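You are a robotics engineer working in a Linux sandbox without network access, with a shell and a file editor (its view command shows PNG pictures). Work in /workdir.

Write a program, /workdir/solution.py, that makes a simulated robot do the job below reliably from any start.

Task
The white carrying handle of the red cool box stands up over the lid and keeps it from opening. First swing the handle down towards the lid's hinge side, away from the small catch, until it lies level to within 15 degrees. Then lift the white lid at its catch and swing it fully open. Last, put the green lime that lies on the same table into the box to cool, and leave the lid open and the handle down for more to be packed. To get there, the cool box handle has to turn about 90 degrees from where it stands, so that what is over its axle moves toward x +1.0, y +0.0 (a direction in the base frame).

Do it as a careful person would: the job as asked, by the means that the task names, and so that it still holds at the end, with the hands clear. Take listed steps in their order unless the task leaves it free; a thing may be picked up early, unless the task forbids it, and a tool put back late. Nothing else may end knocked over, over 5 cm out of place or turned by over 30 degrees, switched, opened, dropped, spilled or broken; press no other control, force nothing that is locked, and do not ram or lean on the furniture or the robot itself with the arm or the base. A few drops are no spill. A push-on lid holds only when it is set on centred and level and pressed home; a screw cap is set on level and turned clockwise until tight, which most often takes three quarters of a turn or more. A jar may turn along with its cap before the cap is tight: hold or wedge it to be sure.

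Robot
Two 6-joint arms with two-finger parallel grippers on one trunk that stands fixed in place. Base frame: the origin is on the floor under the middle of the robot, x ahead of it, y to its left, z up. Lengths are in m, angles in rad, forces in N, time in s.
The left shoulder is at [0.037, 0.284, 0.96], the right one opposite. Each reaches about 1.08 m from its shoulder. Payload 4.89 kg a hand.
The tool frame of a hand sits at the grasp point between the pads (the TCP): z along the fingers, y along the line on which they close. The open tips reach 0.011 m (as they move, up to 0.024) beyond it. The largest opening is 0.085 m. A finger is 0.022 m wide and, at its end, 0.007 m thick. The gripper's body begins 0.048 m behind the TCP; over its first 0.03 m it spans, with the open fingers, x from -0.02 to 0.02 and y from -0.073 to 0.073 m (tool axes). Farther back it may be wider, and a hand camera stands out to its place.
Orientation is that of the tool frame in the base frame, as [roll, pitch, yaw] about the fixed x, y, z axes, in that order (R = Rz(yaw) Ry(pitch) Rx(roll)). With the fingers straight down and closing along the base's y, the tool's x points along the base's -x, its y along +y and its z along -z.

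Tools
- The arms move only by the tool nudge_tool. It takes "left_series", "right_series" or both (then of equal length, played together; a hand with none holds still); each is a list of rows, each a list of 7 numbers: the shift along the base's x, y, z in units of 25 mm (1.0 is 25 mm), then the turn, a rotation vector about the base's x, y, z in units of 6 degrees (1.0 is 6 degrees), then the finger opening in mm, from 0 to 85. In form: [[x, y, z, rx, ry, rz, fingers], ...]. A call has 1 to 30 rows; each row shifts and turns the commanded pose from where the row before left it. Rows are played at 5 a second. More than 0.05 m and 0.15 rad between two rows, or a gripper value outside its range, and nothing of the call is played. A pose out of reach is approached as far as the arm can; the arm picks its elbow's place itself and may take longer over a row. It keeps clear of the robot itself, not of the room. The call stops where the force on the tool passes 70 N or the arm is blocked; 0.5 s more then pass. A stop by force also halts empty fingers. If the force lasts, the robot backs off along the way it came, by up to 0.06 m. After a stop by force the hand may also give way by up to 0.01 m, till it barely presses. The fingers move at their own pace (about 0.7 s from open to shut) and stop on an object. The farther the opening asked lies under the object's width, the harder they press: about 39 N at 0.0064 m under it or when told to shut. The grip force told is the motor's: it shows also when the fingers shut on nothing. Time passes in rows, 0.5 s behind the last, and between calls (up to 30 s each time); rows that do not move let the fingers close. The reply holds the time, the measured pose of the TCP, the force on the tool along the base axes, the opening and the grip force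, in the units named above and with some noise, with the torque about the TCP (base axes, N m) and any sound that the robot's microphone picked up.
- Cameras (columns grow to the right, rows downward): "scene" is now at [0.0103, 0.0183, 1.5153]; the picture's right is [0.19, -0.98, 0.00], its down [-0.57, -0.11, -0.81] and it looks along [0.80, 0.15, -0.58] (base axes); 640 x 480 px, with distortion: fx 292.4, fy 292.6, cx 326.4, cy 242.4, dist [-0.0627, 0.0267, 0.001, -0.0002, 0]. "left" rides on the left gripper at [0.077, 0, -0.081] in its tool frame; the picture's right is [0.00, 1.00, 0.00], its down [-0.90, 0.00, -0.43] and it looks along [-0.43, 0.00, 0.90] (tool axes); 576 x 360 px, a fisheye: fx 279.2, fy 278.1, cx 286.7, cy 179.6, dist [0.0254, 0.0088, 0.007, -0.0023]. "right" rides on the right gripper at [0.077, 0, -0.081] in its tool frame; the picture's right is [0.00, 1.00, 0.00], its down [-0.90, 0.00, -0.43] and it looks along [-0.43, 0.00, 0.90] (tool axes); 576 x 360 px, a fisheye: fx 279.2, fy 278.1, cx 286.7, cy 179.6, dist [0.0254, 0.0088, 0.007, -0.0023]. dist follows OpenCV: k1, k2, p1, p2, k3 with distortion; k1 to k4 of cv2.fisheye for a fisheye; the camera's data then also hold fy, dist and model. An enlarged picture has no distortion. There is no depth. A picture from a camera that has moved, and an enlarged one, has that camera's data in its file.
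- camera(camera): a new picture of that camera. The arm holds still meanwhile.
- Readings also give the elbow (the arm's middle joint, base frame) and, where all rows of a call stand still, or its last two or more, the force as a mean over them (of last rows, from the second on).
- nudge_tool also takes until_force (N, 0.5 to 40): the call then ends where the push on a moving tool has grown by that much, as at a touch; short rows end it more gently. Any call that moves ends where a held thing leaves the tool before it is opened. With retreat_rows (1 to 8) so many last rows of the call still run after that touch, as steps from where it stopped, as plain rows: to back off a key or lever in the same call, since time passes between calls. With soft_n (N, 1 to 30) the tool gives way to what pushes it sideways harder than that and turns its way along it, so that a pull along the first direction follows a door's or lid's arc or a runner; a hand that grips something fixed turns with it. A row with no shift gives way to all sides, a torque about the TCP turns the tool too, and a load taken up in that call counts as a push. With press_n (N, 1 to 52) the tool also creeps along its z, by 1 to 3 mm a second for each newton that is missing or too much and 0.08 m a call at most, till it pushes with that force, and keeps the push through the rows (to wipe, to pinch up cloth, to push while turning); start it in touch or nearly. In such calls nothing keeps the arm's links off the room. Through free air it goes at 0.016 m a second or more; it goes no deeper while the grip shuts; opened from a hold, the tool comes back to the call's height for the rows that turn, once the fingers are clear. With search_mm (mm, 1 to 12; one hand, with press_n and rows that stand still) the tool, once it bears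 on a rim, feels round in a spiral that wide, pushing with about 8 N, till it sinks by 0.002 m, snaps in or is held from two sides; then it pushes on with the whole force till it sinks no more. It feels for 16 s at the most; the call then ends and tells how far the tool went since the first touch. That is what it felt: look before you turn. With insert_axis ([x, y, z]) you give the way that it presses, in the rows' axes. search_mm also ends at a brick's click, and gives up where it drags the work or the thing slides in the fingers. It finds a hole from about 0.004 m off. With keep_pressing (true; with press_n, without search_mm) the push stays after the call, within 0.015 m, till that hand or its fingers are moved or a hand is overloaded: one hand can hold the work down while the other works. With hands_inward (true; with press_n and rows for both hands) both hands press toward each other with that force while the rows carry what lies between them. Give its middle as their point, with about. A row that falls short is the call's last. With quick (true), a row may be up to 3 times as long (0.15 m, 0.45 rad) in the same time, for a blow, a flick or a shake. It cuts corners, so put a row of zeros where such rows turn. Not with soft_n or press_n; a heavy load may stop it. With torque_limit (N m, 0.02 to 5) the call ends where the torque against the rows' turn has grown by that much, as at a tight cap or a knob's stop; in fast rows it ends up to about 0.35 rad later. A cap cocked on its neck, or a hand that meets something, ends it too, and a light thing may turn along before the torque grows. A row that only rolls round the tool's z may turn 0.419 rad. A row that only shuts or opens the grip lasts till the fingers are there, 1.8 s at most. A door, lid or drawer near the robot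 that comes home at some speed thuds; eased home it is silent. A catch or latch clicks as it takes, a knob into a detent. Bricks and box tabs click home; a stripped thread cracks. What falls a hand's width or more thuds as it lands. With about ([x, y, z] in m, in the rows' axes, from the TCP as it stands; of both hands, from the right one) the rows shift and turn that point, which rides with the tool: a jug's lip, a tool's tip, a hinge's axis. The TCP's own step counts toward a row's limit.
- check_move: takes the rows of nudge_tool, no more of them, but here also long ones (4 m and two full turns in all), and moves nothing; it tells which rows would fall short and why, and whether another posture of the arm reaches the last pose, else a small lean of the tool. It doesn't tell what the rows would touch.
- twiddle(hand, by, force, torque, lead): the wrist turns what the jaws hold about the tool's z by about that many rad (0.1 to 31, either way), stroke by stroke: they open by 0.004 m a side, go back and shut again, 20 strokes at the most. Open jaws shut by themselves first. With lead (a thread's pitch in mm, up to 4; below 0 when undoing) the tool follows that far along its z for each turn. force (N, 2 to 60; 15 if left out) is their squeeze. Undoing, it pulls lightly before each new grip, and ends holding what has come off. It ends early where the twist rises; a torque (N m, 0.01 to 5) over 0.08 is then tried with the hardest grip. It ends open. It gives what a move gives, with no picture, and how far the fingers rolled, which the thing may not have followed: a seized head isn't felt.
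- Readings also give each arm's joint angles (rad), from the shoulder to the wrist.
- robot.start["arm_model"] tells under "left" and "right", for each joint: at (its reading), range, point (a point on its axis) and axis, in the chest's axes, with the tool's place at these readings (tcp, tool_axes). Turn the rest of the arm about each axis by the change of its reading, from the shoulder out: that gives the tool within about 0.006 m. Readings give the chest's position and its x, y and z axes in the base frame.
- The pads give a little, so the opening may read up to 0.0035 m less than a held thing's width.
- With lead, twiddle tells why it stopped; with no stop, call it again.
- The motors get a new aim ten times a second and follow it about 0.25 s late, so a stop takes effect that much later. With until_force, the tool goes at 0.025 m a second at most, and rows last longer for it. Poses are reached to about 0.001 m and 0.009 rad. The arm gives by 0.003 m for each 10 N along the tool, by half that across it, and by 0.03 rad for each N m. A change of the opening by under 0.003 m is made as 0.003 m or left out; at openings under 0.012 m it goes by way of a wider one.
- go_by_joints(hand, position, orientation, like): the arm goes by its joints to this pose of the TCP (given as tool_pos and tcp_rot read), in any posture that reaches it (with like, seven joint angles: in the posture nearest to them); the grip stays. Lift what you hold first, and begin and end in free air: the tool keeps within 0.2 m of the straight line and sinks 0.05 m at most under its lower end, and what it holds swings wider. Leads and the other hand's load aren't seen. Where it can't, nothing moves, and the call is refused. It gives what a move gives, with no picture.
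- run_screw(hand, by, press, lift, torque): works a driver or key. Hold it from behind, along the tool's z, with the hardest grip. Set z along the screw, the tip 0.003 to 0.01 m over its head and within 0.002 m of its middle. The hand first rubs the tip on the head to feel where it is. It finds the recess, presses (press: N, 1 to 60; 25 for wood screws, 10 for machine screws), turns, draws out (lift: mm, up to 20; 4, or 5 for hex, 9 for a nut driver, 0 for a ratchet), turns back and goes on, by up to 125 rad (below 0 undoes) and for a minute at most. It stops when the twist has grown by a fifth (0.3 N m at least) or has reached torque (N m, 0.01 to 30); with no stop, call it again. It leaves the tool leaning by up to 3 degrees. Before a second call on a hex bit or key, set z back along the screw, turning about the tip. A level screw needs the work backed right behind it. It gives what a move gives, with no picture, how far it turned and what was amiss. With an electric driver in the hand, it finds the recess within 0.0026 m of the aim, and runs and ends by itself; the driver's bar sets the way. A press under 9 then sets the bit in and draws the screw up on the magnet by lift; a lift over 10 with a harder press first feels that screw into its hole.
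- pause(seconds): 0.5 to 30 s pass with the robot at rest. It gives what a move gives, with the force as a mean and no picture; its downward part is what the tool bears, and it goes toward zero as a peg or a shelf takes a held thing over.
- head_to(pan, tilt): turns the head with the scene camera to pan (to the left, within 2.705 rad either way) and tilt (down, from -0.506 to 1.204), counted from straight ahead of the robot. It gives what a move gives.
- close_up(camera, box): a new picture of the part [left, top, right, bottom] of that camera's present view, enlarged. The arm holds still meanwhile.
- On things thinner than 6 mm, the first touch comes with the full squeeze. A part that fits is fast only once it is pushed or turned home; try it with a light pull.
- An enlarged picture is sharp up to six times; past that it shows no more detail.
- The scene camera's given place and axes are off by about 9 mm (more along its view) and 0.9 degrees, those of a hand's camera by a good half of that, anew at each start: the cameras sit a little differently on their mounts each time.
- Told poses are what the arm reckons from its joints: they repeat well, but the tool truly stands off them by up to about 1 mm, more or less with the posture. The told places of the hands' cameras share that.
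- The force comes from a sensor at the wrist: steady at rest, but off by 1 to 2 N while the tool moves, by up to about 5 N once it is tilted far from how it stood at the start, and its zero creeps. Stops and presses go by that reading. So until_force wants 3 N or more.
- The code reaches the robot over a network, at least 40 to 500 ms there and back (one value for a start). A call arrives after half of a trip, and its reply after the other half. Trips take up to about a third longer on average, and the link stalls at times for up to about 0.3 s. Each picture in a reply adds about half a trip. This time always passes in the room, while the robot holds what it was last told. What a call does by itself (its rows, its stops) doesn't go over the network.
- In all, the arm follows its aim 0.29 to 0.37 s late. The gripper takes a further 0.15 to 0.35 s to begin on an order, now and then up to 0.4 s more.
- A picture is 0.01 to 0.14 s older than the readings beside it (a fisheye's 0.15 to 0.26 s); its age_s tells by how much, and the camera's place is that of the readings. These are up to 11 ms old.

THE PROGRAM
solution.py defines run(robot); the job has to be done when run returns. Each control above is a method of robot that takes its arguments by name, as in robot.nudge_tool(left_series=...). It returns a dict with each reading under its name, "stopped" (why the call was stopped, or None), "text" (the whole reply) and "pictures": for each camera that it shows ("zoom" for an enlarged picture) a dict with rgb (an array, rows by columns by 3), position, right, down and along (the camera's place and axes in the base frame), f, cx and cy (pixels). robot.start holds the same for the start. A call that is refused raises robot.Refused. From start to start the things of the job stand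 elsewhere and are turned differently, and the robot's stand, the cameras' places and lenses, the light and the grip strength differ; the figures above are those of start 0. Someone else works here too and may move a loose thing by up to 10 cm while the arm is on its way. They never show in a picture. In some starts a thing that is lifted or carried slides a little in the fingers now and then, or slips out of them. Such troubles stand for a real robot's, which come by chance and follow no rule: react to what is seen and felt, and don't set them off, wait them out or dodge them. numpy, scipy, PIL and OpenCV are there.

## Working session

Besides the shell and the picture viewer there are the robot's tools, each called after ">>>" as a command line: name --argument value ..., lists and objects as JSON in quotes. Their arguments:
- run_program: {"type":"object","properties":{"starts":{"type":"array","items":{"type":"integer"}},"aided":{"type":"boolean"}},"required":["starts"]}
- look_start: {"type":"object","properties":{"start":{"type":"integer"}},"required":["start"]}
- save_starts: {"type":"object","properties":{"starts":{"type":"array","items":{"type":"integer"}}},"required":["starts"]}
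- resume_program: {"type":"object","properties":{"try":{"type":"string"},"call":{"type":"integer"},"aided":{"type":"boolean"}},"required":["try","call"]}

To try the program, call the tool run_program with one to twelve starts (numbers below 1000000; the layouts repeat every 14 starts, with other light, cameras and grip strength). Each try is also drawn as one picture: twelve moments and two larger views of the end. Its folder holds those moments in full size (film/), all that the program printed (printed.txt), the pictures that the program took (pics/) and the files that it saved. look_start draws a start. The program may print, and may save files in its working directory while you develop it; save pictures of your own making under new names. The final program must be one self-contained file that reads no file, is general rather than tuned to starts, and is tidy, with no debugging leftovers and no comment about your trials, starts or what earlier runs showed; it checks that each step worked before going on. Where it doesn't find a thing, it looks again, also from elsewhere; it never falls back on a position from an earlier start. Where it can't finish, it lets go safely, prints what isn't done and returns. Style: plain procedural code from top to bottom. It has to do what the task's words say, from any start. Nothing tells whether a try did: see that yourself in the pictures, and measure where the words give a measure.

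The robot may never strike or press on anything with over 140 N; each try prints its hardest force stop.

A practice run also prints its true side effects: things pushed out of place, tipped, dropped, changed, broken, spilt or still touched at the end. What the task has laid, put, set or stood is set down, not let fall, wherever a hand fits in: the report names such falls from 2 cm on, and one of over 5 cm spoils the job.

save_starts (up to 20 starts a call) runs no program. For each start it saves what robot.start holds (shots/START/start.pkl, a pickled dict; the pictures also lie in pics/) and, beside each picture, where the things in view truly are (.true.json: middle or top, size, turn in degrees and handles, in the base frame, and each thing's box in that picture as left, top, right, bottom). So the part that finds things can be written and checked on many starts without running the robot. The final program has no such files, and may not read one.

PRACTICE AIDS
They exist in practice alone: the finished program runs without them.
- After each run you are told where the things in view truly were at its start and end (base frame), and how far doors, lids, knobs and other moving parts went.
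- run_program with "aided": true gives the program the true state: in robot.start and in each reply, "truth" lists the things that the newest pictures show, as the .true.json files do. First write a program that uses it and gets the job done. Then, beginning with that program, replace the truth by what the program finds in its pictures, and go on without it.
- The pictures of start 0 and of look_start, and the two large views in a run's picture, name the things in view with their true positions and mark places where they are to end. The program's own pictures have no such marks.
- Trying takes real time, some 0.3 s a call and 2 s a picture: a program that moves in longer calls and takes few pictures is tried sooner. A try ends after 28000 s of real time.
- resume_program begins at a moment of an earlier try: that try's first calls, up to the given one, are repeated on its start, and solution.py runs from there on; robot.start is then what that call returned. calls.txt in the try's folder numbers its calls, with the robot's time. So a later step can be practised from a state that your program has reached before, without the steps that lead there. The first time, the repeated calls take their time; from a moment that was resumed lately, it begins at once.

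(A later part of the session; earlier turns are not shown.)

```bash
cd /workdir; ls -la . dev runs; cat dev/p1_model.py
```

```text
.:
total 32
drwxr-xr-x  7 agent agent 4096 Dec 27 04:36 .
drwxr-xr-x 22 root  root  4096 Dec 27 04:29 ..
drwxr-xr-x  2 agent agent 4096 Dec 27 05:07 dev
drwxr-xr-x  2 agent agent 4096 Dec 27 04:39 pics
drwxr-xr-x  6 agent agent 4096 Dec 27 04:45 runs
drwxr-xr-x 36 agent agent 4096 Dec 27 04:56 shots
-rw-r--r--  1 agent agent 2906 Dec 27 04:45 solution.py
drwxr-xr-x  3 agent agent 4096 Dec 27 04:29 start0

dev:
total 124
drwxr-xr-x 2 agent agent  4096 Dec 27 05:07 .
drwxr-xr-x 7 agent agent  4096 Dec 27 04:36 ..
-rw-r--r-- 1 agent agent  4309 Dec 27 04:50 arm.py
-rw-r--r-- 1 agent agent  1986 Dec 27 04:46 cam.py
-rw-r--r-- 1 agent agent  1809 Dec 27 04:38 common.py
-rw-r--r-- 1 agent agent  1461 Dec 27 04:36 e1.py
-rw-r--r-- 1 agent agent  1770 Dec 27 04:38 e2.py
-rw-r--r-- 1 agent agent  2500 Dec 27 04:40 e3.py
-rw-r--r-- 1 agent agent  1097 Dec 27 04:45 e4.py
-rw-r--r-- 1 agent agent  2732 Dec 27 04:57 fit.py
-rw-r--r-- 1 agent agent  1355 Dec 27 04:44 kin.py
-rw-r--r-- 1 agent agent   559 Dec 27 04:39 mont.py
-rw-r--r-- 1 agent agent  9287 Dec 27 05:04 p1_model.py
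-rw-r--r-- 1 agent agent 18142 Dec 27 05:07 p2_io.py
-rw-r--r-- 1 agent agent  5196 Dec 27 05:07 p3_plans.py
-rw-r--r-- 1 agent agent  1396 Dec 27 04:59 t_bundle.py
-rw-r--r-- 1 agent agent  1253 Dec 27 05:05 t_lime.py
-rw-r--r-- 1 agent agent  1823 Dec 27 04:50 t_place.py
-rw-r--r-- 1 agent agent   917 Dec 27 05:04 t_plans.py
-rw-r--r-- 1 agent agent   687 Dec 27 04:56 t_red.py
-rw-r--r-- 1 agent agent  2099 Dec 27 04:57 t_shape.py
-rw-r--r-- 1 agent agent  1025 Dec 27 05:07 t_vis.py
-rw-r--r-- 1 agent agent   610 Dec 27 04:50 truth.py

runs:
total 24
drwxr-xr-x 6 agent agent 4096 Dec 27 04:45 .
drwxr-xr-x 7 agent agent 4096 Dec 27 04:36 ..
drwxr-xr-x 4 agent agent 4096 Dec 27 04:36 002_start0
drwxr-xr-x 4 agent agent 4096 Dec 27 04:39 003_start0
drwxr-xr-x 4 agent agent 4096 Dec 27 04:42 004_start0
drwxr-xr-x 4 agent agent 4096 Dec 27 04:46 005_start0
"""Swing the cool box's handle down, open its lid by the catch and set the lime into the box.

The box's frame has its origin on the table under the box's middle, x from the catch to the
hinge, y along the hinge and z up. A box pose is [x, y, table height, yaw] in the base frame.
"""
import itertools

import cv2
import numpy as np
from scipy.optimize import least_squares
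from scipy.spatial.transform import Rotation

X, Y, Z = np.eye(3)
DEG = np.pi / 180
HANDS = ("left", "right")
CAMERAS = ("scene", "left", "right")

# The left arm (the right one is its mirror image), in m and rad.
SHOULDER = np.array([0.06, 0.42, 0.96])
UPPER_ARM, FOREARM, SIDE_STEP, WRIST_LINK, HAND_LENGTH = 0.425, 0.392, 0.134, 0.1, 0.242
JOINT_LOW = np.array([-2.9, -1.6, 0.25, -1.1, 0.25, -3.0])
JOINT_HIGH = np.array([2.9, 1.9, 2.83, 4.73, 2.88, 3.0])
REST = np.array([-0.3, -0.3, 1.3, 1.0, 1.57, -0.3])
HAND_CAMERA = np.array([0.077, 0.0, -0.081])
HAND_CAMERA_AXES = np.array([[0.0, 1.0, 0.0], [-0.9, 0.0, -0.436], [-0.436, 0.0, 0.9]])
FINGER_HALF, FINGER_THICK = 0.011, 0.007
MOUNT_ERROR = np.array([0.004, 0.004, 0.008] + [0.009] * 3 + ([0.003] * 3 + [0.005] * 3) * 2)

# The cool box and the lime.
HALF_DEPTH, HALF_LENGTH, BAND, RIM, FLOOR = 0.128, 0.185, 0.249, 0.288, 0.036
HINGE = np.array([0.130, 0.0, 0.289])
LID_THICK, LID_OPEN = 0.072, 105 * DEG
CATCH_OUT, CATCH_THICK = 0.014, 0.011
AXLE = np.array([0.0, 0.0, 0.238])
BAR_RADIUS, BAR_HALF_WIDTH, BAR_HALF_THICK, LEG_SIDE, HANDLE_DOWN = 0.185, 0.012, 0.005, 0.198, 96 * DEG
LIME_RADIUS = 0.0235


# ---------------------------------------------------------------- geometry

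def dot(a, b):
    return np.sum(a * b, -1)


def unit(v):
    return v / np.maximum(np.linalg.norm(v, axis=-1, keepdims=True), 1e-9)


def turn(axis, angle):
    """Rotation matrices about an axis, for an angle or an array of angles."""
    vectors = np.multiply.outer(angle, axis)
    return Rotation.from_rotvec(vectors.reshape(-1, 3)).as_matrix().reshape(*vectors.shape[:-1], 3, 3)


def apply(frame, vector):
    return (frame @ np.asarray(vector, float)[..., None])[..., 0]


def frame_of(z, x):
    """The tool frame with this z and with its x as near as can be to the given one."""
    z = unit(z)
    x = unit(x - dot(x, z)[..., None] * z)
    return np.stack([x, np.cross(z, x), z], -1)


def to_base(box, points):
    return box[:3] + np.asarray(points, float) @ turn(Z, box[3]).T


def to_box(box, points):
    return (points - box[:3]) @ turn(Z, box[3])


def swung_back(points, pivot, angle):
    """Points of the box's frame as seen from a part that has swung about a pivot."""
    x, y, z = np.moveaxis(points - pivot, -1, 0)
    c, s = np.cos(angle), np.sin(angle)
    return c * x - s * z, y, s * x + c * z


def corner_distance(a, b):
    return np.hypot(np.maximum(a, 0), np.maximum(b, 0)) + np.minimum(np.maximum(a, b), 0)


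def oblong_distance(x, y, half_x, half_y, radius):
    return corner_distance(np.abs(x) - half_x + radius, np.abs(y) - half_y + radius) - radius


def box_distance(box, points, lid, handle):
    """Distance from points to the walls, the lid and the handle."""
    points = to_box(box, points)
    x, y, z = np.moveaxis(points, -1, 0)
    hollow = oblong_distance(x, y, 0.106, 0.161, 0.02) + 0.05 * np.maximum(RIM - z, 0)
    walls = corner_distance(np.maximum(oblong_distance(x, y, HALF_DEPTH, HALF_LENGTH, 0.03), -hollow), z - RIM)
    x, y, z = swung_back(points, HINGE, lid)
    cover = corner_distance(oblong_distance(x + HINGE[0], y, HALF_DEPTH, HALF_LENGTH, 0.03), np.maximum(-z, z - LID_THICK))
    x, y, z = swung_back(points, AXLE, handle)
    bow = np.abs(oblong_distance(z, y, BAR_RADIUS, LEG_SIDE, 0.03)) - BAR_HALF_THICK
    strap = corner_distance(np.maximum(bow, -z - BAR_HALF_WIDTH), np.abs(x) - BAR_HALF_WIDTH)
    return np.minimum(np.minimum(walls, cover), strap)


# ---------------------------------------------------------------- the arms

def mirror(hand):
    return np.array([1.0, 1.0 if hand == "left" else -1.0, 1.0])


def joints_for(hand, point, frame):
    """Joint angles, elbow up, for tool poses. Out of reach, the elbow's angle comes out as zero."""
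    x, z = frame[..., 0] * mirror(hand), frame[..., 2] * mirror(hand)
    wrist = point * mirror(hand) - HAND_LENGTH * z - SHOULDER
    away = np.maximum(np.hypot(wrist[..., 0], wrist[..., 1]), SIDE_STEP)
    heading = np.arctan2(wrist[..., 1], wrist[..., 0]) + np.arcsin(SIDE_STEP / away)
    out = np.stack([np.cos(heading), np.sin(heading), np.zeros_like(heading)], -1)
    side = np.cross(Z, out)
    link = unit(np.cross(z, side))
    far, high = dot(wrist - WRIST_LINK * link, out), dot(wrist - WRIST_LINK * link, Z)
    elbow = np.arccos(np.clip((far**2 + high**2 - UPPER_ARM**2 - FOREARM**2) / (2 * UPPER_ARM * FOREARM), -1, 1))
    shoulder = np.arctan2(far, high) - np.arctan2(FOREARM * np.sin(elbow), UPPER_ARM + FOREARM * np.cos(elbow))
    bend = (shoulder + elbow + np.arctan2(link[..., 2], dot(link, out)) + 1.3) % (2 * np.pi) - 1.3
    swing = np.arccos(np.clip(-dot(z, side), -1, 1))
    roll = np.arctan2(dot(np.cross(link, x), z), -dot(link, x))
    return np.stack([-heading, shoulder, elbow, bend, swing, roll], -1)


def tip_length(opening):
    return 0.024 - 0.013 * (opening / 0.085) ** 2.6


def arm_at(hand, joints, opening=0.085):
    """The tool's pose and balls (centres, radii) that cover the arm; the last two are the fingertips."""
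    heading, shoulder, elbow, bend, swing, roll = np.moveaxis(joints[..., None], -2, 0)
    out = np.cos(heading) * X - np.sin(heading) * Y
    side = np.cross(Z, out)
    middle = SHOULDER + UPPER_ARM * (np.sin(shoulder) * out + np.cos(shoulder) * Z)
    end = middle + FOREARM * (np.sin(shoulder + elbow) * out + np.cos(shoulder + elbow) * Z) - 0.007 * side
    link = np.cos(shoulder + elbow - bend) * out - np.sin(shoulder + elbow - bend) * Z
    knee = end - (SIDE_STEP - 0.007) * side
    wrist = knee + WRIST_LINK * link
    z = -np.cos(swing) * side - np.sin(swing) * np.cross(link, side)
    x = -np.cos(roll) * link + np.sin(roll) * np.cross(z, link)
    y = np.cross(z, x)
    tool = wrist + HAND_LENGTH * z
    bones = [(SHOULDER - 0.138 * side, middle - 0.138 * side, 0.056, 7), (middle - 0.07 * side, middle, 0.058, 2),
             (middle, end, 0.04, 16), (end + 0.02 * side, knee, 0.04, 8), (knee - 0.01 * link, wrist, 0.04, 6),
             (wrist - 0.02 * z, tool - 0.105 * z, 0.04, 8)]
    balls = [(a + t * (b - a), radius) for a, b, radius, count in bones for t in np.linspace(0, 1, count)]
    balls += [(tool + a * x + b * z, radius) for a, b, radius in
              ((0.092, -0.099, 0.027), (0.06, -0.112, 0.014), (-0.04, -0.09, 0.022), (-0.04, -0.11, 0.022), (0, -0.07, 0.026))]
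    for a, b, radius in ((0.056, -0.075, 0.018), (opening / 2 + 0.014, -0.032, 0.017), (opening / 2 + 0.002, 0.006, 0.012)):
        balls += [(tool + sign * a * y + b * z, radius) for sign in (-1, 1)]
    centres = np.stack([ball[0] for ball in balls], -2) * mirror(hand)
    return tool * mirror(hand), frame_of(z * mirror(hand), x * mirror(hand)), centres, np.array([ball[1] for ball in balls])


def joints_now(job, hand):
    return np.delete(job["reading"][hand + "_joint angles"], 2)


def pose_now(job, hand):
    reading = job["reading"]
    return np.array(reading[hand + "_tool_pos"]), Rotation.from_euler("xyz", reading[hand + "_tcp_rot"]).as_matrix()


def other(hand):
    return HANDS[hand == "left"]


def gap_between(centres, radii, more_centres, more_radii):
    squares = dot(centres, centres)[..., :, None] + dot(more_centres, more_centres)[..., None, :]
    squares = squares - 2 * centres @ np.swapaxes(more_centres, -1, -2)
    return np.min(np.sqrt(np.maximum(squares, 0)) - radii[:, None] - more_radii, (-1, -2))


def room(job, hand, joints, opening=0.085, tips=True, lid=None, handle=None):
    """How far an arm stays from the box, the table and the robot. Negative past a joint's limit."""
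    _, _, centres, radii = arm_at(hand, joints, opening)
    if not tips:
        centres, radii = centres[..., :-2, :], radii[:-2]
    lid, handle = job["lid"] if lid is None else lid, job["handle"] if handle is None else handle
    _, _, more_centres, more_radii = arm_at(other(hand), joints_now(job, other(hand)))
    neck = np.linspace([-0.093, 0, 0.8], [-0.06, 0, 1.5], 12)
    body = np.r_[more_centres[::3], neck, [[0, 0, 1.52]]], np.r_[more_radii[::3] + 0.03, np.full(12, 0.05), 0.11]
    gaps = [np.min(box_distance(job["state"][:4], centres, lid, handle) - radii, -1),
            np.min(centres[..., :47, 2] - radii[:47], -1) - job["state"][2] - 0.08,
            gap_between(centres[..., 3::2, :], radii[3::2], *body),
            gap_between(centres[..., 42:, :], radii[42:], centres[..., :25:2, :], radii[:25:2]),
            gap_between(centres[..., 25:42:2, :], radii[25:42:2], centres[..., :4, :], radii[:4])]
    limit = np.minimum(joints - JOINT_LOW, JOINT_HIGH - joints).min(-1)
    return np.where(limit < 0, limit - 0.1, np.min(gaps, 0))


def room_along(job, hand, joints, **how):
    """The room at each pose of paths (last axis but one); a jump of a joint counts as no room."""
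    jump = np.abs(np.diff(joints, axis=-2, prepend=joints[..., :1, :])).max(-1) > 0.8
    return np.where(jump, -1, room(job, hand, joints, **how))
```

```bash
cd /workdir; cat dev/p2_io.py
```

```text
# ---------------------------------------------------------------- moving

def rows_for(start, points, frames, openings, pace):
    """Rows of nudge_tool that lead through the poses, at most `pace` metres to a row."""
    (point, frame), rows = start, []
    for next_point, next_frame, opening in zip(points, frames, np.broadcast_to(openings, len(points))):
        shift = next_point - point
        spin = Rotation.from_matrix(next_frame @ frame.T).as_rotvec()
        count = int(np.ceil(max(np.linalg.norm(shift) / pace, np.linalg.norm(spin) / (3.3 * pace), 0.1)))
        rows += [np.r_[shift / count / 0.025, spin / count / (6 * DEG), 1000 * opening].tolist()] * count
        point, frame = next_point, next_frame
    return rows


def follow(job, hand, points, frames, openings, pace=0.04, **options):
    """Take the tool through the poses. True if it got to the last one without a stop."""
    rows = rows_for(pose_now(job, hand), points, frames, openings, pace)
    for first in range(0, len(rows), 30):
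        job["reading"] = job["robot"].nudge_tool(**{hand + "_series": rows[first:first + 30]}, **options)
        if job["reading"]["stopped"]:
            return False
    return np.linalg.norm(pose_now(job, hand)[0] - points[-1]) < 0.012


def shift(job, hand, by, opening, pace=0.02, **options):
    point, frame = pose_now(job, hand)
    return follow(job, hand, [point + by], [frame], opening, pace, **options)


def set_fingers(job, hand, opening):
    job["reading"] = job["robot"].nudge_tool(**{hand + "_series": [[0, 0, 0, 0, 0, 0, 1000 * opening]]})


def settle(job):
    job["reading"] = job["robot"].pause(seconds=0.5)


def route(job, hand, start, goal):
    """A curve of joint angles through free air that dips no lower than its ends, or None."""
    ends = np.array([start, goal])
    wanted = min(0.04, room(job, hand, ends).min() - 0.004)
    lowest = min(arm_at(hand, ends)[2][:, 17:, 2].min() - 0.01, job["state"][2] + 0.36)
    t = np.linspace(0, 1, 25)[:, None]
    noise = np.random.default_rng(0).normal(size=(120, 1, 6)) * [1, 1, 1, 1, 1, 0.3]
    for spread in (0.0, 0.3, 0.6, 1.0):
        paths = (1 - t) * start + t * goal + 2 * t * (1 - t) * spread * noise[:120 if spread else 1]
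        points, _, centres, _ = arm_at(hand, paths)
        clear = (room(job, hand, paths).min(-1) > wanted) & (centres[..., 17:, 2].min((-1, -2)) > lowest)
        if clear.any():
            length = np.linalg.norm(np.diff(points, axis=1), axis=-1).sum(-1) + 0.1 * np.abs(np.diff(paths, axis=1)).sum((1, 2))
            return paths[clear][np.argmin(length[clear])]
    return None


def in_reach(job, hand, points, frames):
    """Whether the robot itself finds the way through these poses open."""
    keep = np.unique(np.linspace(0, len(points) - 1, 30).round().astype(int))
    rows = rows_for(pose_now(job, hand), points[keep], frames[keep], 0.085, 10.0)
    return "fall short" not in job["robot"].check_move(**{hand + "_series": rows})["text"]


def travel(job, hand, goal, opening=0.085, pace=0.04):
    """Move an arm through free air to these joint angles. True if it got there."""
    start = joints_now(job, hand)
    if np.abs(goal - start).max() < 0.01:
        return True
    legs = [route(job, hand, start, goal)]
    if legs[0] is None:
        legs = [route(job, hand, start, REST), route(job, hand, REST, goal)]
    if any(leg is None for leg in legs):
        return False
    joints = np.concatenate([leg[1:] for leg in legs])
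    points, frames = arm_at(hand, joints)[:2]
    way = np.cumsum(np.maximum(np.linalg.norm(np.diff(points, axis=0), axis=1), np.abs(np.diff(joints, axis=0)).max(1) / 4))
    keep = np.r_[np.diff(way // (0.8 * pace), prepend=0) > 0, True]
    return in_reach(job, hand, points[keep], frames[keep]) and follow(job, hand, points[keep], frames[keep], opening, pace)


def rest(job, hands=HANDS):
    return all([travel(job, hand, REST) for hand in hands])


# ---------------------------------------------------------------- cameras

def take(job, camera, around=None):
    """A new picture; with points given, an enlarged one of what lies round them."""
    if around is None:
        return dict(job["robot"].camera(camera=camera)["pictures"][camera], camera=camera)
    whole = take(job, camera)
    spots = project(job["state"], whole, around)
    size = np.array(whole["rgb"].shape[1::-1])
    low = np.clip(spots.min(0) - 12, 0, size - 40).astype(int)
    high = np.clip(spots.max(0) + 12, low + 39, size - 1).astype(int)
    return dict(job["robot"].close_up(camera=camera, box=[*low.tolist(), *high.tolist()])["pictures"]["zoom"], camera=camera)


def viewpoint(state, picture):
    """The camera's place and axes (as rows), put right by what is known of its mount."""
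    axes = np.array([picture["right"], picture["down"], picture["along"]], float)
    mount = (state[4:] * MOUNT_ERROR).reshape(3, 6)[CAMERAS.index(picture["camera"])]
    return picture["position"] + mount[:3] @ axes, Rotation.from_rotvec(mount[3:]).as_matrix().T @ axes


def lens(picture):
    matrix = np.array([[picture["f"], 0, picture["cx"]], [0, picture.get("fy", picture["f"]), picture["cy"]], [0, 0, 1.0]])
    return cv2.fisheye if picture.get("model") == "fisheye" else cv2, matrix, np.array(picture.get("dist", np.zeros(5)), float)


def project(state, picture, points):
    eye, axes = viewpoint(state, picture)
    model, matrix, distortion = lens(picture)
    local = (np.reshape(points, (-1, 1, 3)) - eye) @ axes.T
    local[..., 2] = np.maximum(local[..., 2], 0.01)
    return model.projectPoints(local, np.zeros(3), np.zeros(3), matrix, distortion)[0].reshape(-1, 2)


def sight_lines(picture, spots):
    """Unit directions, in the camera's own axes, of pixels."""
    model, matrix, distortion = lens(picture)
    flat = model.undistortPoints(np.array(spots, float).reshape(-1, 1, 2), matrix, distortion).reshape(-1, 2)
    return unit(np.c_[flat, np.ones(len(flat))])


def behind_arms(job, eye, directions):
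    """Which directions from a camera pass through an arm or close by one."""
    balls = [arm_at(hand, joints_now(job, hand), job["reading"][hand + "_gripper_width"])[2:] for hand in HANDS]
    centres, radii = np.concatenate([b[0] for b in balls]) - eye, np.concatenate([b[1] for b in balls]) + 0.012
    away = np.linalg.norm(centres, axis=1)
    centres, radii, away = centres[away > radii + 0.01], radii[away > radii + 0.01], away[away > radii + 0.01]
    return np.any(directions @ centres.T > np.sqrt(away**2 - radii**2), axis=1)


def values_at(job, picture, image, points):
    """An image's values at points of the box's frame; NaN where they are out of view or behind an arm."""
    points = to_base(job["state"], points).reshape(-1, 3)
    spots = project(job["state"], picture, points).astype(np.float32)
    values = cv2.remap(image.astype(np.float32), spots[None, :, 0], spots[None, :, 1], cv2.INTER_LINEAR, borderValue=np.nan)[0]
    eye = viewpoint(job["state"], picture)[0]
    return np.where(behind_arms(job, eye, unit(points - eye)), np.nan, values)


def look_at(job, target, eyes, hands=HANDS, unlike=None):
    """Bring a hand's camera to one of the eyes, facing the target, and return that hand.

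    Earlier eyes are preferred. With `unlike`, the picture's right has to point away from that direction.
    """
    options = []
    for hand in hands:
        along = unit(target - eyes)[:, None]
        right = apply(frame_of(along, Z + 0.1 * X + 0.03 * Y), turn(Z, np.arange(0, 360, 20) * DEG)[..., 0])
        axes = np.stack([right, np.cross(along, right), np.broadcast_to(along, right.shape)], -1)
        frames = axes @ HAND_CAMERA_AXES
        joints = joints_for(hand, eyes[:, None] - apply(frames, HAND_CAMERA), frames)
        cost = np.abs(joints - joints_now(job, hand)) @ [1, 1, 1, 0.5, 0.5, 0.2] + 0.15 * np.arange(len(eyes))[:, None]
        good = room(job, hand, joints) > 0.04
        if unlike is not None:
            good &= right @ unlike < -0.6
        options += [(value, hand, goal) for value, goal in zip(cost[good], joints[good])]
    for _, hand, goal in sorted(options, key=lambda option: option[0])[:40:4]:
        if rest(job, [other(hand)]) and travel(job, hand, goal):
            settle(job)
            return hand
    return None


def eyes_round(job, target, heading, distance, rises):
    """Base-frame camera places round a point of the box's frame, the ones nearest the heading first."""
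    return to_base(job["state"], [target + distance * turn(Z, heading + aside * DEG) @ turn(Y, -rise * DEG) @ X
                                  for aside in (0, -18, 18, -36, 36) for rise in rises])


# ---------------------------------------------------------------- seeing the box

def channels(picture, blur=0.7):
    return np.moveaxis(cv2.GaussianBlur(picture["rgb"].astype(np.float32), (0, 0), blur), -1, 0)


def red_mask(picture):
    r, g, b = channels(picture)
    return ((r - np.maximum(g, b) - 0.7 * np.abs(g - b)) / (r + 25) > 0.33).astype(np.uint8)


def red_outline(job, picture):
    """Sight lines along the outline of the box's red body, where no arm is in the way."""
    square = np.ones((5, 5), np.uint8)
    count, labels, stats, _ = cv2.connectedComponentsWithStats(cv2.morphologyEx(red_mask(picture), cv2.MORPH_OPEN, square))
    areas = stats[1:, cv2.CC_STAT_AREA]
    body = np.isin(labels, 1 + np.flatnonzero(areas > max(0.15 * areas.max(initial=0), 300))).astype(np.uint8)
    r, g, b = channels(picture)
    colour, core = r - (g + b) / 2, cv2.erode(body, square).astype(np.float32)
    level = cv2.GaussianBlur(colour * core, (0, 0), 4) / (cv2.GaussianBlur(core, (0, 0), 4) + 1e-6)
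    excess = np.where(cv2.dilate(body, square) > 0, colour - np.maximum(level, 30) / 2, -30).astype(np.float32)
    fine = (cv2.resize(excess, None, fx=3, fy=3) > 0).astype(np.uint8)
    loops = [loop[:, 0] for loop in cv2.findContours(fine, cv2.RETR_EXTERNAL, cv2.CHAIN_APPROX_NONE)[0] if len(loop) > 150]
    if not loops:
        return np.zeros((0, 3))
    spots = (np.concatenate(loops) - 1) / 3
    spots = spots[::1 + len(spots) // 160]
    lines = sight_lines(picture, spots)
    eye, axes = viewpoint(job["state"], picture)
    inside = np.all((spots > 4) & (spots < np.array(body.shape[::-1]) - 5), axis=1) & (lines[:, 2] > 0.5)
    return lines[inside & ~behind_arms(job, eye, lines @ axes)]


def ring(half_x, half_y, radius, z):
    t = np.linspace(0, np.pi / 2, 6)
    x, y = half_x - radius + radius * np.cos(t), half_y - radius + radius * np.sin(t)
    return np.concatenate([np.c_[a * x, b * y, np.full(6, z)] for a in (-1, 1) for b in (-1, 1)])


RED_BODY = np.r_[ring(0.1204, 0.1772, 0.0315, -0.002), ring(0.127, 0.184, 0.036, BAND)]
WHITE_BAND = np.r_[ring(HALF_DEPTH, HALF_LENGTH, 0.033, BAND), ring(HALF_DEPTH, HALF_LENGTH, 0.033, RIM)]


def outside_hull(spots, corners):
    hull = corners[cv2.convexHull(corners.astype(np.float32), returnPoints=False)[:, 0]]
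    normals = unit(np.roll(hull, -1, 0) - hull)[:, ::-1] * [1, -1]
    return np.max(spots @ normals.T - dot(hull, normals), axis=1)


def misfit(state, picture, lines):
    """By how many pixels the sight lines miss the outline that the box would show."""
    eye, axes = viewpoint(state, picture)
    facing = frame_of(state[:3] + 0.2 * Z - eye, Z + 0.1 * X + 0.03 * Y)
    seen, body, band = lines @ axes @ facing, (to_base(state, RED_BODY) - eye) @ facing, (to_base(state, WHITE_BAND) - eye) @ facing
    flat = [points[:, :2] / np.maximum(points[:, 2:], 0.02) for points in (seen, body, band)]
    return 290 * np.maximum(seen[:, 2], 0.3) * np.maximum(outside_hull(flat[0], flat[1]), -outside_hull(flat[0], flat[2]))


def robust(misses, scale):
    return scale * np.sign(misses) * np.sqrt(np.log1p((misses / scale) ** 2))


def fit_box(job, pictures, slack=0.0):
    """Update the box's pose and the cameras' mounts. The box may have moved by about `slack` metres.

    Returns the share of the outline that fits, or None, with nothing changed, if too little is in view.
    """
    views = [(picture, red_outline(job, picture)) for picture in pictures]
    views = [view for view in views if len(view[1]) > 25]
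    if not views:
        return None
    prior = job["state"]
    root = np.linalg.cholesky(job["spread"] + np.diag(np.r_[slack, slack, 0, 4 * slack, np.zeros(18)] ** 2))

    def misses(step):
        return np.concatenate([misfit(prior + root @ step, *view) for view in views])

    step = np.zeros(22)
    for scale in (8.0, 1.0):
        fit = least_squares(lambda step: np.r_[step, robust(misses(step), scale) / (1.0 + scale)], step, max_nfev=25)
        step = fit.x
    job["state"], job["spread"] = prior + root @ step, root @ np.linalg.inv(fit.jac.T @ fit.jac) @ root.T
    return np.mean(np.abs(misses(step)) < 2)


def guess_box(job, picture):
    """Place the box by one picture alone, trying every yaw. True if the outline fits."""
    lines = red_outline(job, picture)[::2]
    if len(lines) < 25:
        return False
    eye, axes = viewpoint(job["state"], picture)
    middle = unit(lines.mean(0))
    away = 0.16 / np.sqrt(np.mean(1 - (lines @ middle) ** 2))
    centre = eye + away * middle @ axes

    def misses(box):
        return misfit(np.r_[box, job["state"][4:]], picture, lines)

    fits = []
    for yaw in np.arange(0, 180, 20) * DEG:
        box = np.r_[centre - 0.15 * Z, yaw]
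        for scale in (20.0, 2.0):
            fit = least_squares(lambda box: robust(misses(box), scale), box, x_scale=[0.01, 0.01, 0.01, 0.05], max_nfev=15)
            box = fit.x
        fits.append((fit.cost, box))
    box = min(fits, key=lambda fit: fit[0])[1]
    if np.mean(np.abs(misses(box)) < 2) < 0.65:
        return False
    job["state"][:4] = box
    job["spread"][:4], job["spread"][:, :4] = 0, 0
    job["spread"][:4, :4] = np.diag([0.05, 0.05, 0.05, 0.2]) ** 2
    return True


def catch_shows(job, camera):
    """Whether the catch hides the middle of the dark seam under the lid on the box's -x side."""
    y, z = np.meshgrid(np.arange(-0.09, 0.091, 0.002), RIM + np.arange(-0.012, 0.0121, 0.0004))
    strip = np.stack([np.full_like(y, -HALF_DEPTH), y, z], -1)
    picture = take(job, camera, around=to_base(job["state"], strip))
    grey = values_at(job, picture, picture["rgb"].mean(-1), strip).reshape(y.shape)
    grey = cv2.blur(grey, (3, 1))
    darkness = np.max(np.minimum(grey[:-12], grey[12:]) - grey[6:-6], axis=0)
    middle, sides = darkness[np.abs(y[0]) < 0.024], darkness[np.abs(y[0]) > 0.046]
    if np.isnan(middle).mean() > 0.5 or np.isnan(sides).mean() > 0.7:
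        return False
    job["debug"] = (np.nanmedian(sides), np.nanmedian(middle))
    return np.nanmedian(sides) > 8 and np.nanmedian(middle) < 0.5 * np.nanmedian(sides)


def handle_lies_level(job, picture):
    """Whether the handle's white leg lies level across the red wall on the hinge's side, and there alone."""
    side = np.sign(to_box(job["state"], picture["position"])[1])
    leg = np.linspace([0, side * LEG_SIDE, 0.05], [0, side * LEG_SIDE, 0.095], 12)
    back, front = (values_at(job, picture, red_mask(picture), AXLE + leg @ turn(Y, angle).T) for angle in (HANDLE_DOWN, -HANDLE_DOWN))
    job["debug"] = (back, front)
    return np.mean(back < 0.5) > 0.7 and np.mean(front > 0.5) > 0.5


def rim_shows(job, picture):
    """Whether the red rim, which the lid covers when it is down, is in view."""
    corners = ring(0.117, 0.174, 0.028, RIM)
    rim = np.concatenate([(1 - t) * corners + t * corners * flip for flip in ([1, -1, 1], [-1, 1, 1]) for t in (0.1, 0.3)])
    rim = rim[np.abs(oblong_distance(rim[:, 0], rim[:, 1], 0.117, 0.174, 0.028)) < 0.003]
    red = values_at(job, picture, cv2.dilate(red_mask(picture), np.ones((5, 5), np.uint8)), rim)
    job["debug"] = (np.sum(red > 0.5), np.sum(red <= 0.5), len(red))
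    return np.sum(red > 0.5) > max(8, np.sum(red <= 0.5))


# ---------------------------------------------------------------- seeing the lime

def see_lime(job, picture, height, near=None):
    """The middle and the long axis' heading of a lime-sized, round, yellow-green thing at this height, or None."""
    hue, saturation, value = np.moveaxis(cv2.cvtColor(cv2.GaussianBlur(picture["rgb"], (0, 0), 1.0), cv2.COLOR_RGB2HSV), -1, 0)
    eye, axes = viewpoint(job["state"], picture)
    found = []
    for least in (90, 115, 140):
        mask = ((hue > 24) & (hue < 50) & (saturation > least) & (value > 45)).astype(np.uint8)
        mask = cv2.morphologyEx(mask, cv2.MORPH_OPEN, np.ones((5, 5), np.uint8))
        for loop in cv2.findContours(mask, cv2.RETR_EXTERNAL, cv2.CHAIN_APPROX_NONE)[0]:
            if cv2.contourArea(loop) < 50:
                continue
            lines = sight_lines(picture, loop) @ axes
            facing = frame_of(lines.mean(0), X + 0.1 * Y)
            local = lines @ facing
            flat = (local[:, :2] / local[:, 2:]).astype(np.float32)
            hull = cv2.convexHull(flat)
            (x, y), widths, angle = cv2.fitEllipse(hull * 1000) if len(hull) > 4 else ((0, 0), (1, 1), 0)
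            line = unit(facing @ [x / 1000, y / 1000, 1])
            if line[2] > -0.2:
                continue
            away = (height - eye[2]) / line[2]
            middle, size = eye + away * line, np.sort(widths) / 1000 * away
            filled = cv2.contourArea(flat) * away**2 / max(np.pi / 4 * size[0] * size[1], 1e-9)
            odd = abs(size[0] - 0.047) / 0.012 + max(size[1] - 0.06, 0.047 - size[1], 0) / 0.012 + abs(filled - 1) / 0.2
            if odd < 1.3 and np.hypot(*middle[:2]) < 1.25 and (near is None or np.linalg.norm(middle - near) < 0.15):
                long = facing @ [-np.sin(angle * DEG), np.cos(angle * DEG), 0]
                long = long - line * long[2] / line[2]
                inner = cv2.drawContours(np.zeros_like(mask), [loop], -1, 1, -1) > 0
                found.append((odd - np.median(saturation[inner]) / 40 + least / 100, middle, np.arctan2(long[1], long[0]), size, odd))
    job["debug"] = [(np.round(f[0], 2), f[1].round(3), f[3].round(3), round(f[4], 2)) for f in found]
    return min(found, key=lambda thing: thing[0])[1:3] if found else None
```

```bash
cd /workdir; cat dev/p3_plans.py; cat dev/t_plans.py; cat dev/t_vis.py; cat dev/truth.py
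```

```text
# ---------------------------------------------------------------- the handle

def handle_path(along, finger, twist, last_twist, tilt):
    """Tool poses in the box's frame, with the handle's angle at each.

    The open hand leans, so that one finger is low and one is high, and comes down astride the bar.
    The high finger tips the bar onto the low one and swings across it. The low finger then lowers
    the bar, which leaves nothing between the bar and the lid's corner.
    """
    # Each step: the handle's angle, the share of the twist, the low tip's depth past the bar and its gap behind it.
    steps = [(0, 1, -0.045, 0.010), (0, 1, 0.044, 0.010), (8, 1, 0.043, 0.005), (19, 1, 0.035, 0),
             (22, 1, 0.014, 0), (23, 0.5, 0.014, 0)]
    steps += [(bar, 0, np.interp(bar, [45, 75], [0.014, 0.022]), 0) for bar in np.linspace(25, 97, 13)]
    steps += [(97, 0, 0.022, 0.012), (97, 0, -0.04, 0.012)]
    bar, twisted, depth, behind = np.array(steps, float).T
    bar = bar * DEG
    lean = turn(Y, tilt * np.clip((bar / DEG - 35) / 62, 0, 1))
    frames = lean @ turn(Z, last_twist + twisted * (twist - last_twist)) @ frame_of(-Z, X) @ turn(X, finger * 21 * DEG)
    corner = AXLE + along * Y + apply(turn(Y, bar), [BAR_HALF_WIDTH, 0, BAR_RADIUS + BAR_HALF_THICK])
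    spread = FINGER_HALF * np.abs(dot(frames[..., 0], lean[..., 0])) + FINGER_THICK / 2 * np.abs(dot(frames[..., 1], lean[..., 0]))
    tip = corner + (behind + spread)[:, None] * lean[..., 0] - depth[:, None] * lean[..., 2]
    points = tip - apply(frames, [0, finger * (0.085 + FINGER_THICK) / 2, tip_length(0.085)])
    return points, frames, np.minimum(bar, HANDLE_DOWN)


def handle_plans(job):
    """Ways to lower the handle that are in reach and clear of everything, the best first."""
    box, plans = job["state"][:4], []
    for hand, along, finger, last, tilt in itertools.product(
            HANDS, (0.0, -0.05, 0.05, -0.1, 0.1), (-1, 1), (0, -12, 12), (32, 24, 16, 8, 0)):
        points, frames, bar = handle_path(along, finger, finger * 48 * DEG, last * DEG, tilt * DEG)
        points, frames = to_base(box, points), turn(Z, box[3]) @ frames
        joints = joints_for(hand, points, frames)
        if joints[:, 2].min() > JOINT_LOW[2]:
            gap = room_along(job, hand, joints, tips=False, handle=np.pi).min()
            if gap > 0.008:
                merit = tilt + 500 * min(gap, 0.025) - 60 * abs(along) - 0.2 * abs(last) + 10 * min(joints[:, 2].min(), 0.7)
                plans.append((merit, hand, points, frames, (along, finger, last, tilt, gap)))
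    return [plan[1:] for plan in sorted(plans, key=lambda plan: -plan[0])]


# ---------------------------------------------------------------- the lid

def fork_pose(camera_side, yaw, pitch, opening, corner):
    """Tool poses in the box's frame for fingers one above the other, by the upper tip's leading corner."""
    frames = turn(Y, pitch) @ turn(Z, yaw) @ frame_of(X, camera_side * Y)
    edge = -camera_side * np.sign(yaw) * FINGER_HALF
    reach = np.stack(np.broadcast_arrays(edge, camera_side * opening / 2, tip_length(opening)), -1)
    return corner - apply(frames, reach), frames


def lid_path(camera_side, yaw, first_pitch, last_pitch, last_angle):
    """Tool poses in the box's frame, openings and the lid's angles, for a swing with the catch between the fingers.

    The lower finger lifts the catch; past the balance the upper one holds it back.
    """
    lid = np.linspace(0, last_angle, 23)
    pitch = first_pitch + (last_pitch - first_pitch) * lid / LID_OPEN
    lag = lid - pitch
    opening = np.interp(lag, [0, 55 * DEG], [0.020, 0.046])
    out = 0.002 + FINGER_THICK * np.maximum(-np.sin(lag), 0)
    up = CATCH_THICK + (CATCH_OUT - out) * np.tan(np.clip(lag, 0, 60 * DEG)) + 0.004
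    corner = HINGE + apply(turn(Y, lid), np.c_[-HINGE[0] - HALF_DEPTH - out, np.zeros_like(lid), up])
    return *fork_pose(camera_side, yaw, pitch, opening, corner), opening, lid


def lid_plans(job):
    """Ways to open the lid that are in reach and clear of everything, the best first."""
    box, plans = job["state"][:4], []
    for hand, side, yaw, first, last in itertools.product(
            HANDS, (-1, 1), (0, -15, 15, -30, 30, -45, 45), (2, 8, 14), (70, 60, 50, 40, 30)):
        for end in (106, 100, 95, 90, 85):
            points, frames, opening, lid = lid_path(side, yaw * DEG, first * DEG, last * DEG, end * DEG)
            points = np.r_[points[:1] - 0.05 * frames[0, :, 2], points, points[-1:] - 0.04 * frames[-1, :, 2]]
            joints = joints_for(hand, to_base(box, points), turn(Z, box[3]) @ np.r_[frames[:1], frames, frames[-1:]])
            if joints[:, 2].min() > JOINT_LOW[2]:
                gap = room_along(job, hand, joints, opening=0.045, tips=False, lid=np.r_[0, lid, lid[-1]][:, None]).min()
                if gap > 0.008:
                    merit = 2 * end + 0.5 * min(last, 60) - 0.3 * abs(yaw) - first + 500 * min(gap, 0.02) + 10 * min(joints[:, 2].min(), 0.7)
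                    plans.append((merit, hand, (side, yaw * DEG, first * DEG, last * DEG, end * DEG), gap))
                break
    return [plan[1:] for plan in sorted(plans, key=lambda plan: -plan[0])]
exec(open('p1_model.py').read()); exec(open('p3_plans.py').read())
from truth import truth
import time
np.set_printoptions(precision=3, suppress=True, linewidth=200)
print(arm_at('left', REST)[0], len(arm_at('left', REST)[3]))
p, f, b = handle_path(0, 1, 48 * DEG, 0, 0.3)
for k in (1, 3, 4, 5, 6): print([p[k] + apply(f[k], [0, s * 0.046, 0.011]) for s in (1, -1)])
p, f, o, l = lid_path(1, 0.3, 0.1, 1.0, 1.85); print(p[0], f[0])
for i in range(14):
    box = truth(i)[0]
    job = {"state": box, "lid": 0, "handle": 0, "reading": {h + "_joint angles": np.insert(REST, 2, 0) for h in HANDS}}
    t = time.time(); P = handle_plans(job); t1 = time.time() - t
    job["handle"] = HANDLE_DOWN
    t = time.time(); L = lid_plans(job); t2 = time.time() - t
    print(i, len(P), P and (P[0][0], np.array(P[0][3])), '%.1f' % t1, len(L), L and (L[0][0], L[0][1][0], np.degrees(L[0][1][1:]), round(L[0][2], 3)), '%.1f' % t2)
for f in ('p1_model.py', 'p2_io.py'): exec(open(f).read())
from truth import truth
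import time, pickle, os
np.set_printoptions(precision=3, suppress=True, linewidth=200)
for i in sorted(int(x) for x in os.listdir('../shots')):
    s = pickle.load(open(f'../shots/{i}/start.pkl', 'rb')); box, lime, ly = truth(i)
    job = {"state": np.zeros(22), "spread": np.eye(22), "lid": 0, "handle": 0, "reading": s}
    pics = [dict(s["pictures"][c], camera=c) for c in CAMERAS]
    t = time.time(); ok = guess_box(job, pics[0]); t1 = time.time() - t
    g = job["state"][:4] - box
    t = time.time(); q = fit_box(job, pics); t2 = time.time() - t
    e = job["state"][:4] - box; e[3] = (e[3] + np.pi / 2) % np.pi - np.pi / 2
    L = [see_lime(job, p, job["state"][2] + LIME_RADIUS) for p in (pics[2], pics[0])]
    print(i, ok, g[:3], '%.1f %.1f q %.2f' % (t1, t2, q), e, np.sqrt(np.diag(job["spread"]))[:3], [None if l is None else np.r_[(l[0] - lime)[:2], (l[1] - ly + np.pi / 2) % np.pi - np.pi / 2] for l in L], len(job["debug"]))
import json, numpy as np
def truth(i):
    seen = {}
    for c in ['scene', 'left', 'right']:
        for th in json.load(open(f'/workdir/shots/{i}/pics/000_{c}.true.json'))['things']:
            seen.setdefault(th['name'], th)
    return parse(seen)
def parse(seen):
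    c = np.array(seen['cool box handle']['pivot'])[:2]
    d = np.array(seen['cool box lid']['pivot'])[:2] - np.array(seen['cool box lid']['handles'][0])[:2]
    lime = seen.get('lime')
    return np.array([c[0], c[1], 0.75, np.arctan2(d[1], d[0])]), (np.array(lime['centre']) if lime else None), (np.radians(lime['yaw']) if lime else None)
```

```bash
cd /workdir; cat dev/mont.py; python3 dev/mont.py /tmp/m.png 4 0.6 $(for i in 0 1 2 3 4 5 6 7 8 9 10 11 12 13 27 33; do echo shots/$i/pics/000_scene.png; done); cat solution.py
```

```text
import sys, cv2, numpy as np
out, cols, scale = sys.argv[1], int(sys.argv[2]), float(sys.argv[3])
ims = [cv2.imread(f) for f in sys.argv[4:]]
ims = [cv2.resize(i, None, fx=scale, fy=scale, interpolation=cv2.INTER_AREA if scale < 1 else cv2.INTER_CUBIC) for i in ims]
h = max(i.shape[0] for i in ims); w = max(i.shape[1] for i in ims)
rows = (len(ims) + cols - 1) // cols
M = np.zeros((rows * h, cols * w, 3), np.uint8)
for k, i in enumerate(ims):
    M[k // cols * h:k // cols * h + i.shape[0], k % cols * w:k % cols * w + i.shape[1]] = i
cv2.imwrite(out, M)
import numpy as np, cv2, pickle
from scipy.spatial.transform import Rotation as Rot

UP = np.array([0.0, 0.0, 1.0])

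def unit(v):
    v = np.asarray(v, float)
    return v / np.linalg.norm(v)

def pose_of(reading, hand):
    return np.array(reading[hand + "_tool_pos"], float), Rot.from_euler("xyz", reading[hand + "_tcp_rot"]).as_matrix()

def frame(z, x):
    z = unit(z)
    x = unit(np.asarray(x, float) - np.dot(x, z) * z)
    return np.column_stack([x, np.cross(z, x), z])

def rows_to(p0, R0, way, grip, step=0.04, turn=0.13):
    rows = []
    for p1, R1 in way:
        d = np.asarray(p1) - p0
        w = Rot.from_matrix(R1 @ R0.T).as_rotvec()
        n = max(1, int(np.ceil(max(np.linalg.norm(d) / step, np.linalg.norm(w) / turn))))
        rows += [[*(d / n / 0.025), *(np.degrees(w) / n / 6.0), grip]] * n
        p0, R0 = np.asarray(p1, float), R1
    return [[float(x) for x in r] for r in rows]

def move(robot, st, hand, way, grip, step=0.04, turn=0.13, **kw):
    p0, R0 = pose_of(st["r"], hand)
    rows = rows_to(p0, R0, way, grip, step, turn)
    for i in range(0, len(rows), 30):
        r = robot.nudge_tool(**{hand + "_series": rows[i:i + 30]}, **kw)
        st["r"] = r
        if r["stopped"]:
            break
    p, R = pose_of(r, hand)
    print("move", hand, "t", r["time"], "stopped", r["stopped"], "err", np.round((p - way[-1][0]) * 1000, 1), round(np.degrees(Rot.from_matrix(R @ way[-1][1].T).magnitude()), 1), "F", r[hand + "_contact_force"], "w", r[hand + "_gripper_width"], "q", r[hand + "_joint angles"])
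    return r

def truth_box(r):
    t = {x["name"]: x for x in (r["truth"]["things"] if isinstance(r["truth"], dict) else r["truth"])}
    return t

def angles(r):
    t = truth_box(r)
    return {k: (t[k].get("now"), t[k].get("pivot")) for k in t if "now" in t[k]}
def run(robot):
    st = {"r": robot.pause(seconds=0.5)}
    c = np.array([0.575, 0.192, 0])
    a = np.radians(-0.95)
    u = np.array([np.cos(a), np.sin(a), 0]); v = np.cross(UP, u)
    P = lambda a, b, z: c + a * u + b * v + z * UP
    move(robot, st, "right", [(P(0.0, -0.40, 1.22), frame(v - 0.4 * UP, -UP))], 85)
    R = frame(-UP, -u)
    move(robot, st, "left", [(P(0, -0.1, 1.25), R)], 0)
    robot.camera(camera="right")
    robot.close_up(camera="right", box=[168, 130, 408, 280])
    move(robot, st, "left", [(P(0, -0.1, 1.25), frame(-UP, v))], 47)
    robot.close_up(camera="right", box=[168, 130, 408, 280])
    move(robot, st, "right", [(P(0.0, -0.46, 1.3), frame(v - 0.8 * UP, -UP))], 85)
    move(robot, st, "left", [(P(0, -0.05, 1.15), frame(-UP + 0.2 * v, v))], 85)
    robot.camera(camera="left")
    move(robot, st, "left", [(P(0, -0.03, 0.97), frame(-UP + 0.2 * v, v))], 85)
    robot.camera(camera="left")
    move(robot, st, "left", [(P(0, -0.03, 0.88), frame(-UP, v))], 85)
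    robot.camera(camera="left")
    robot.camera(camera="right")
    robot.camera(camera="scene")
```

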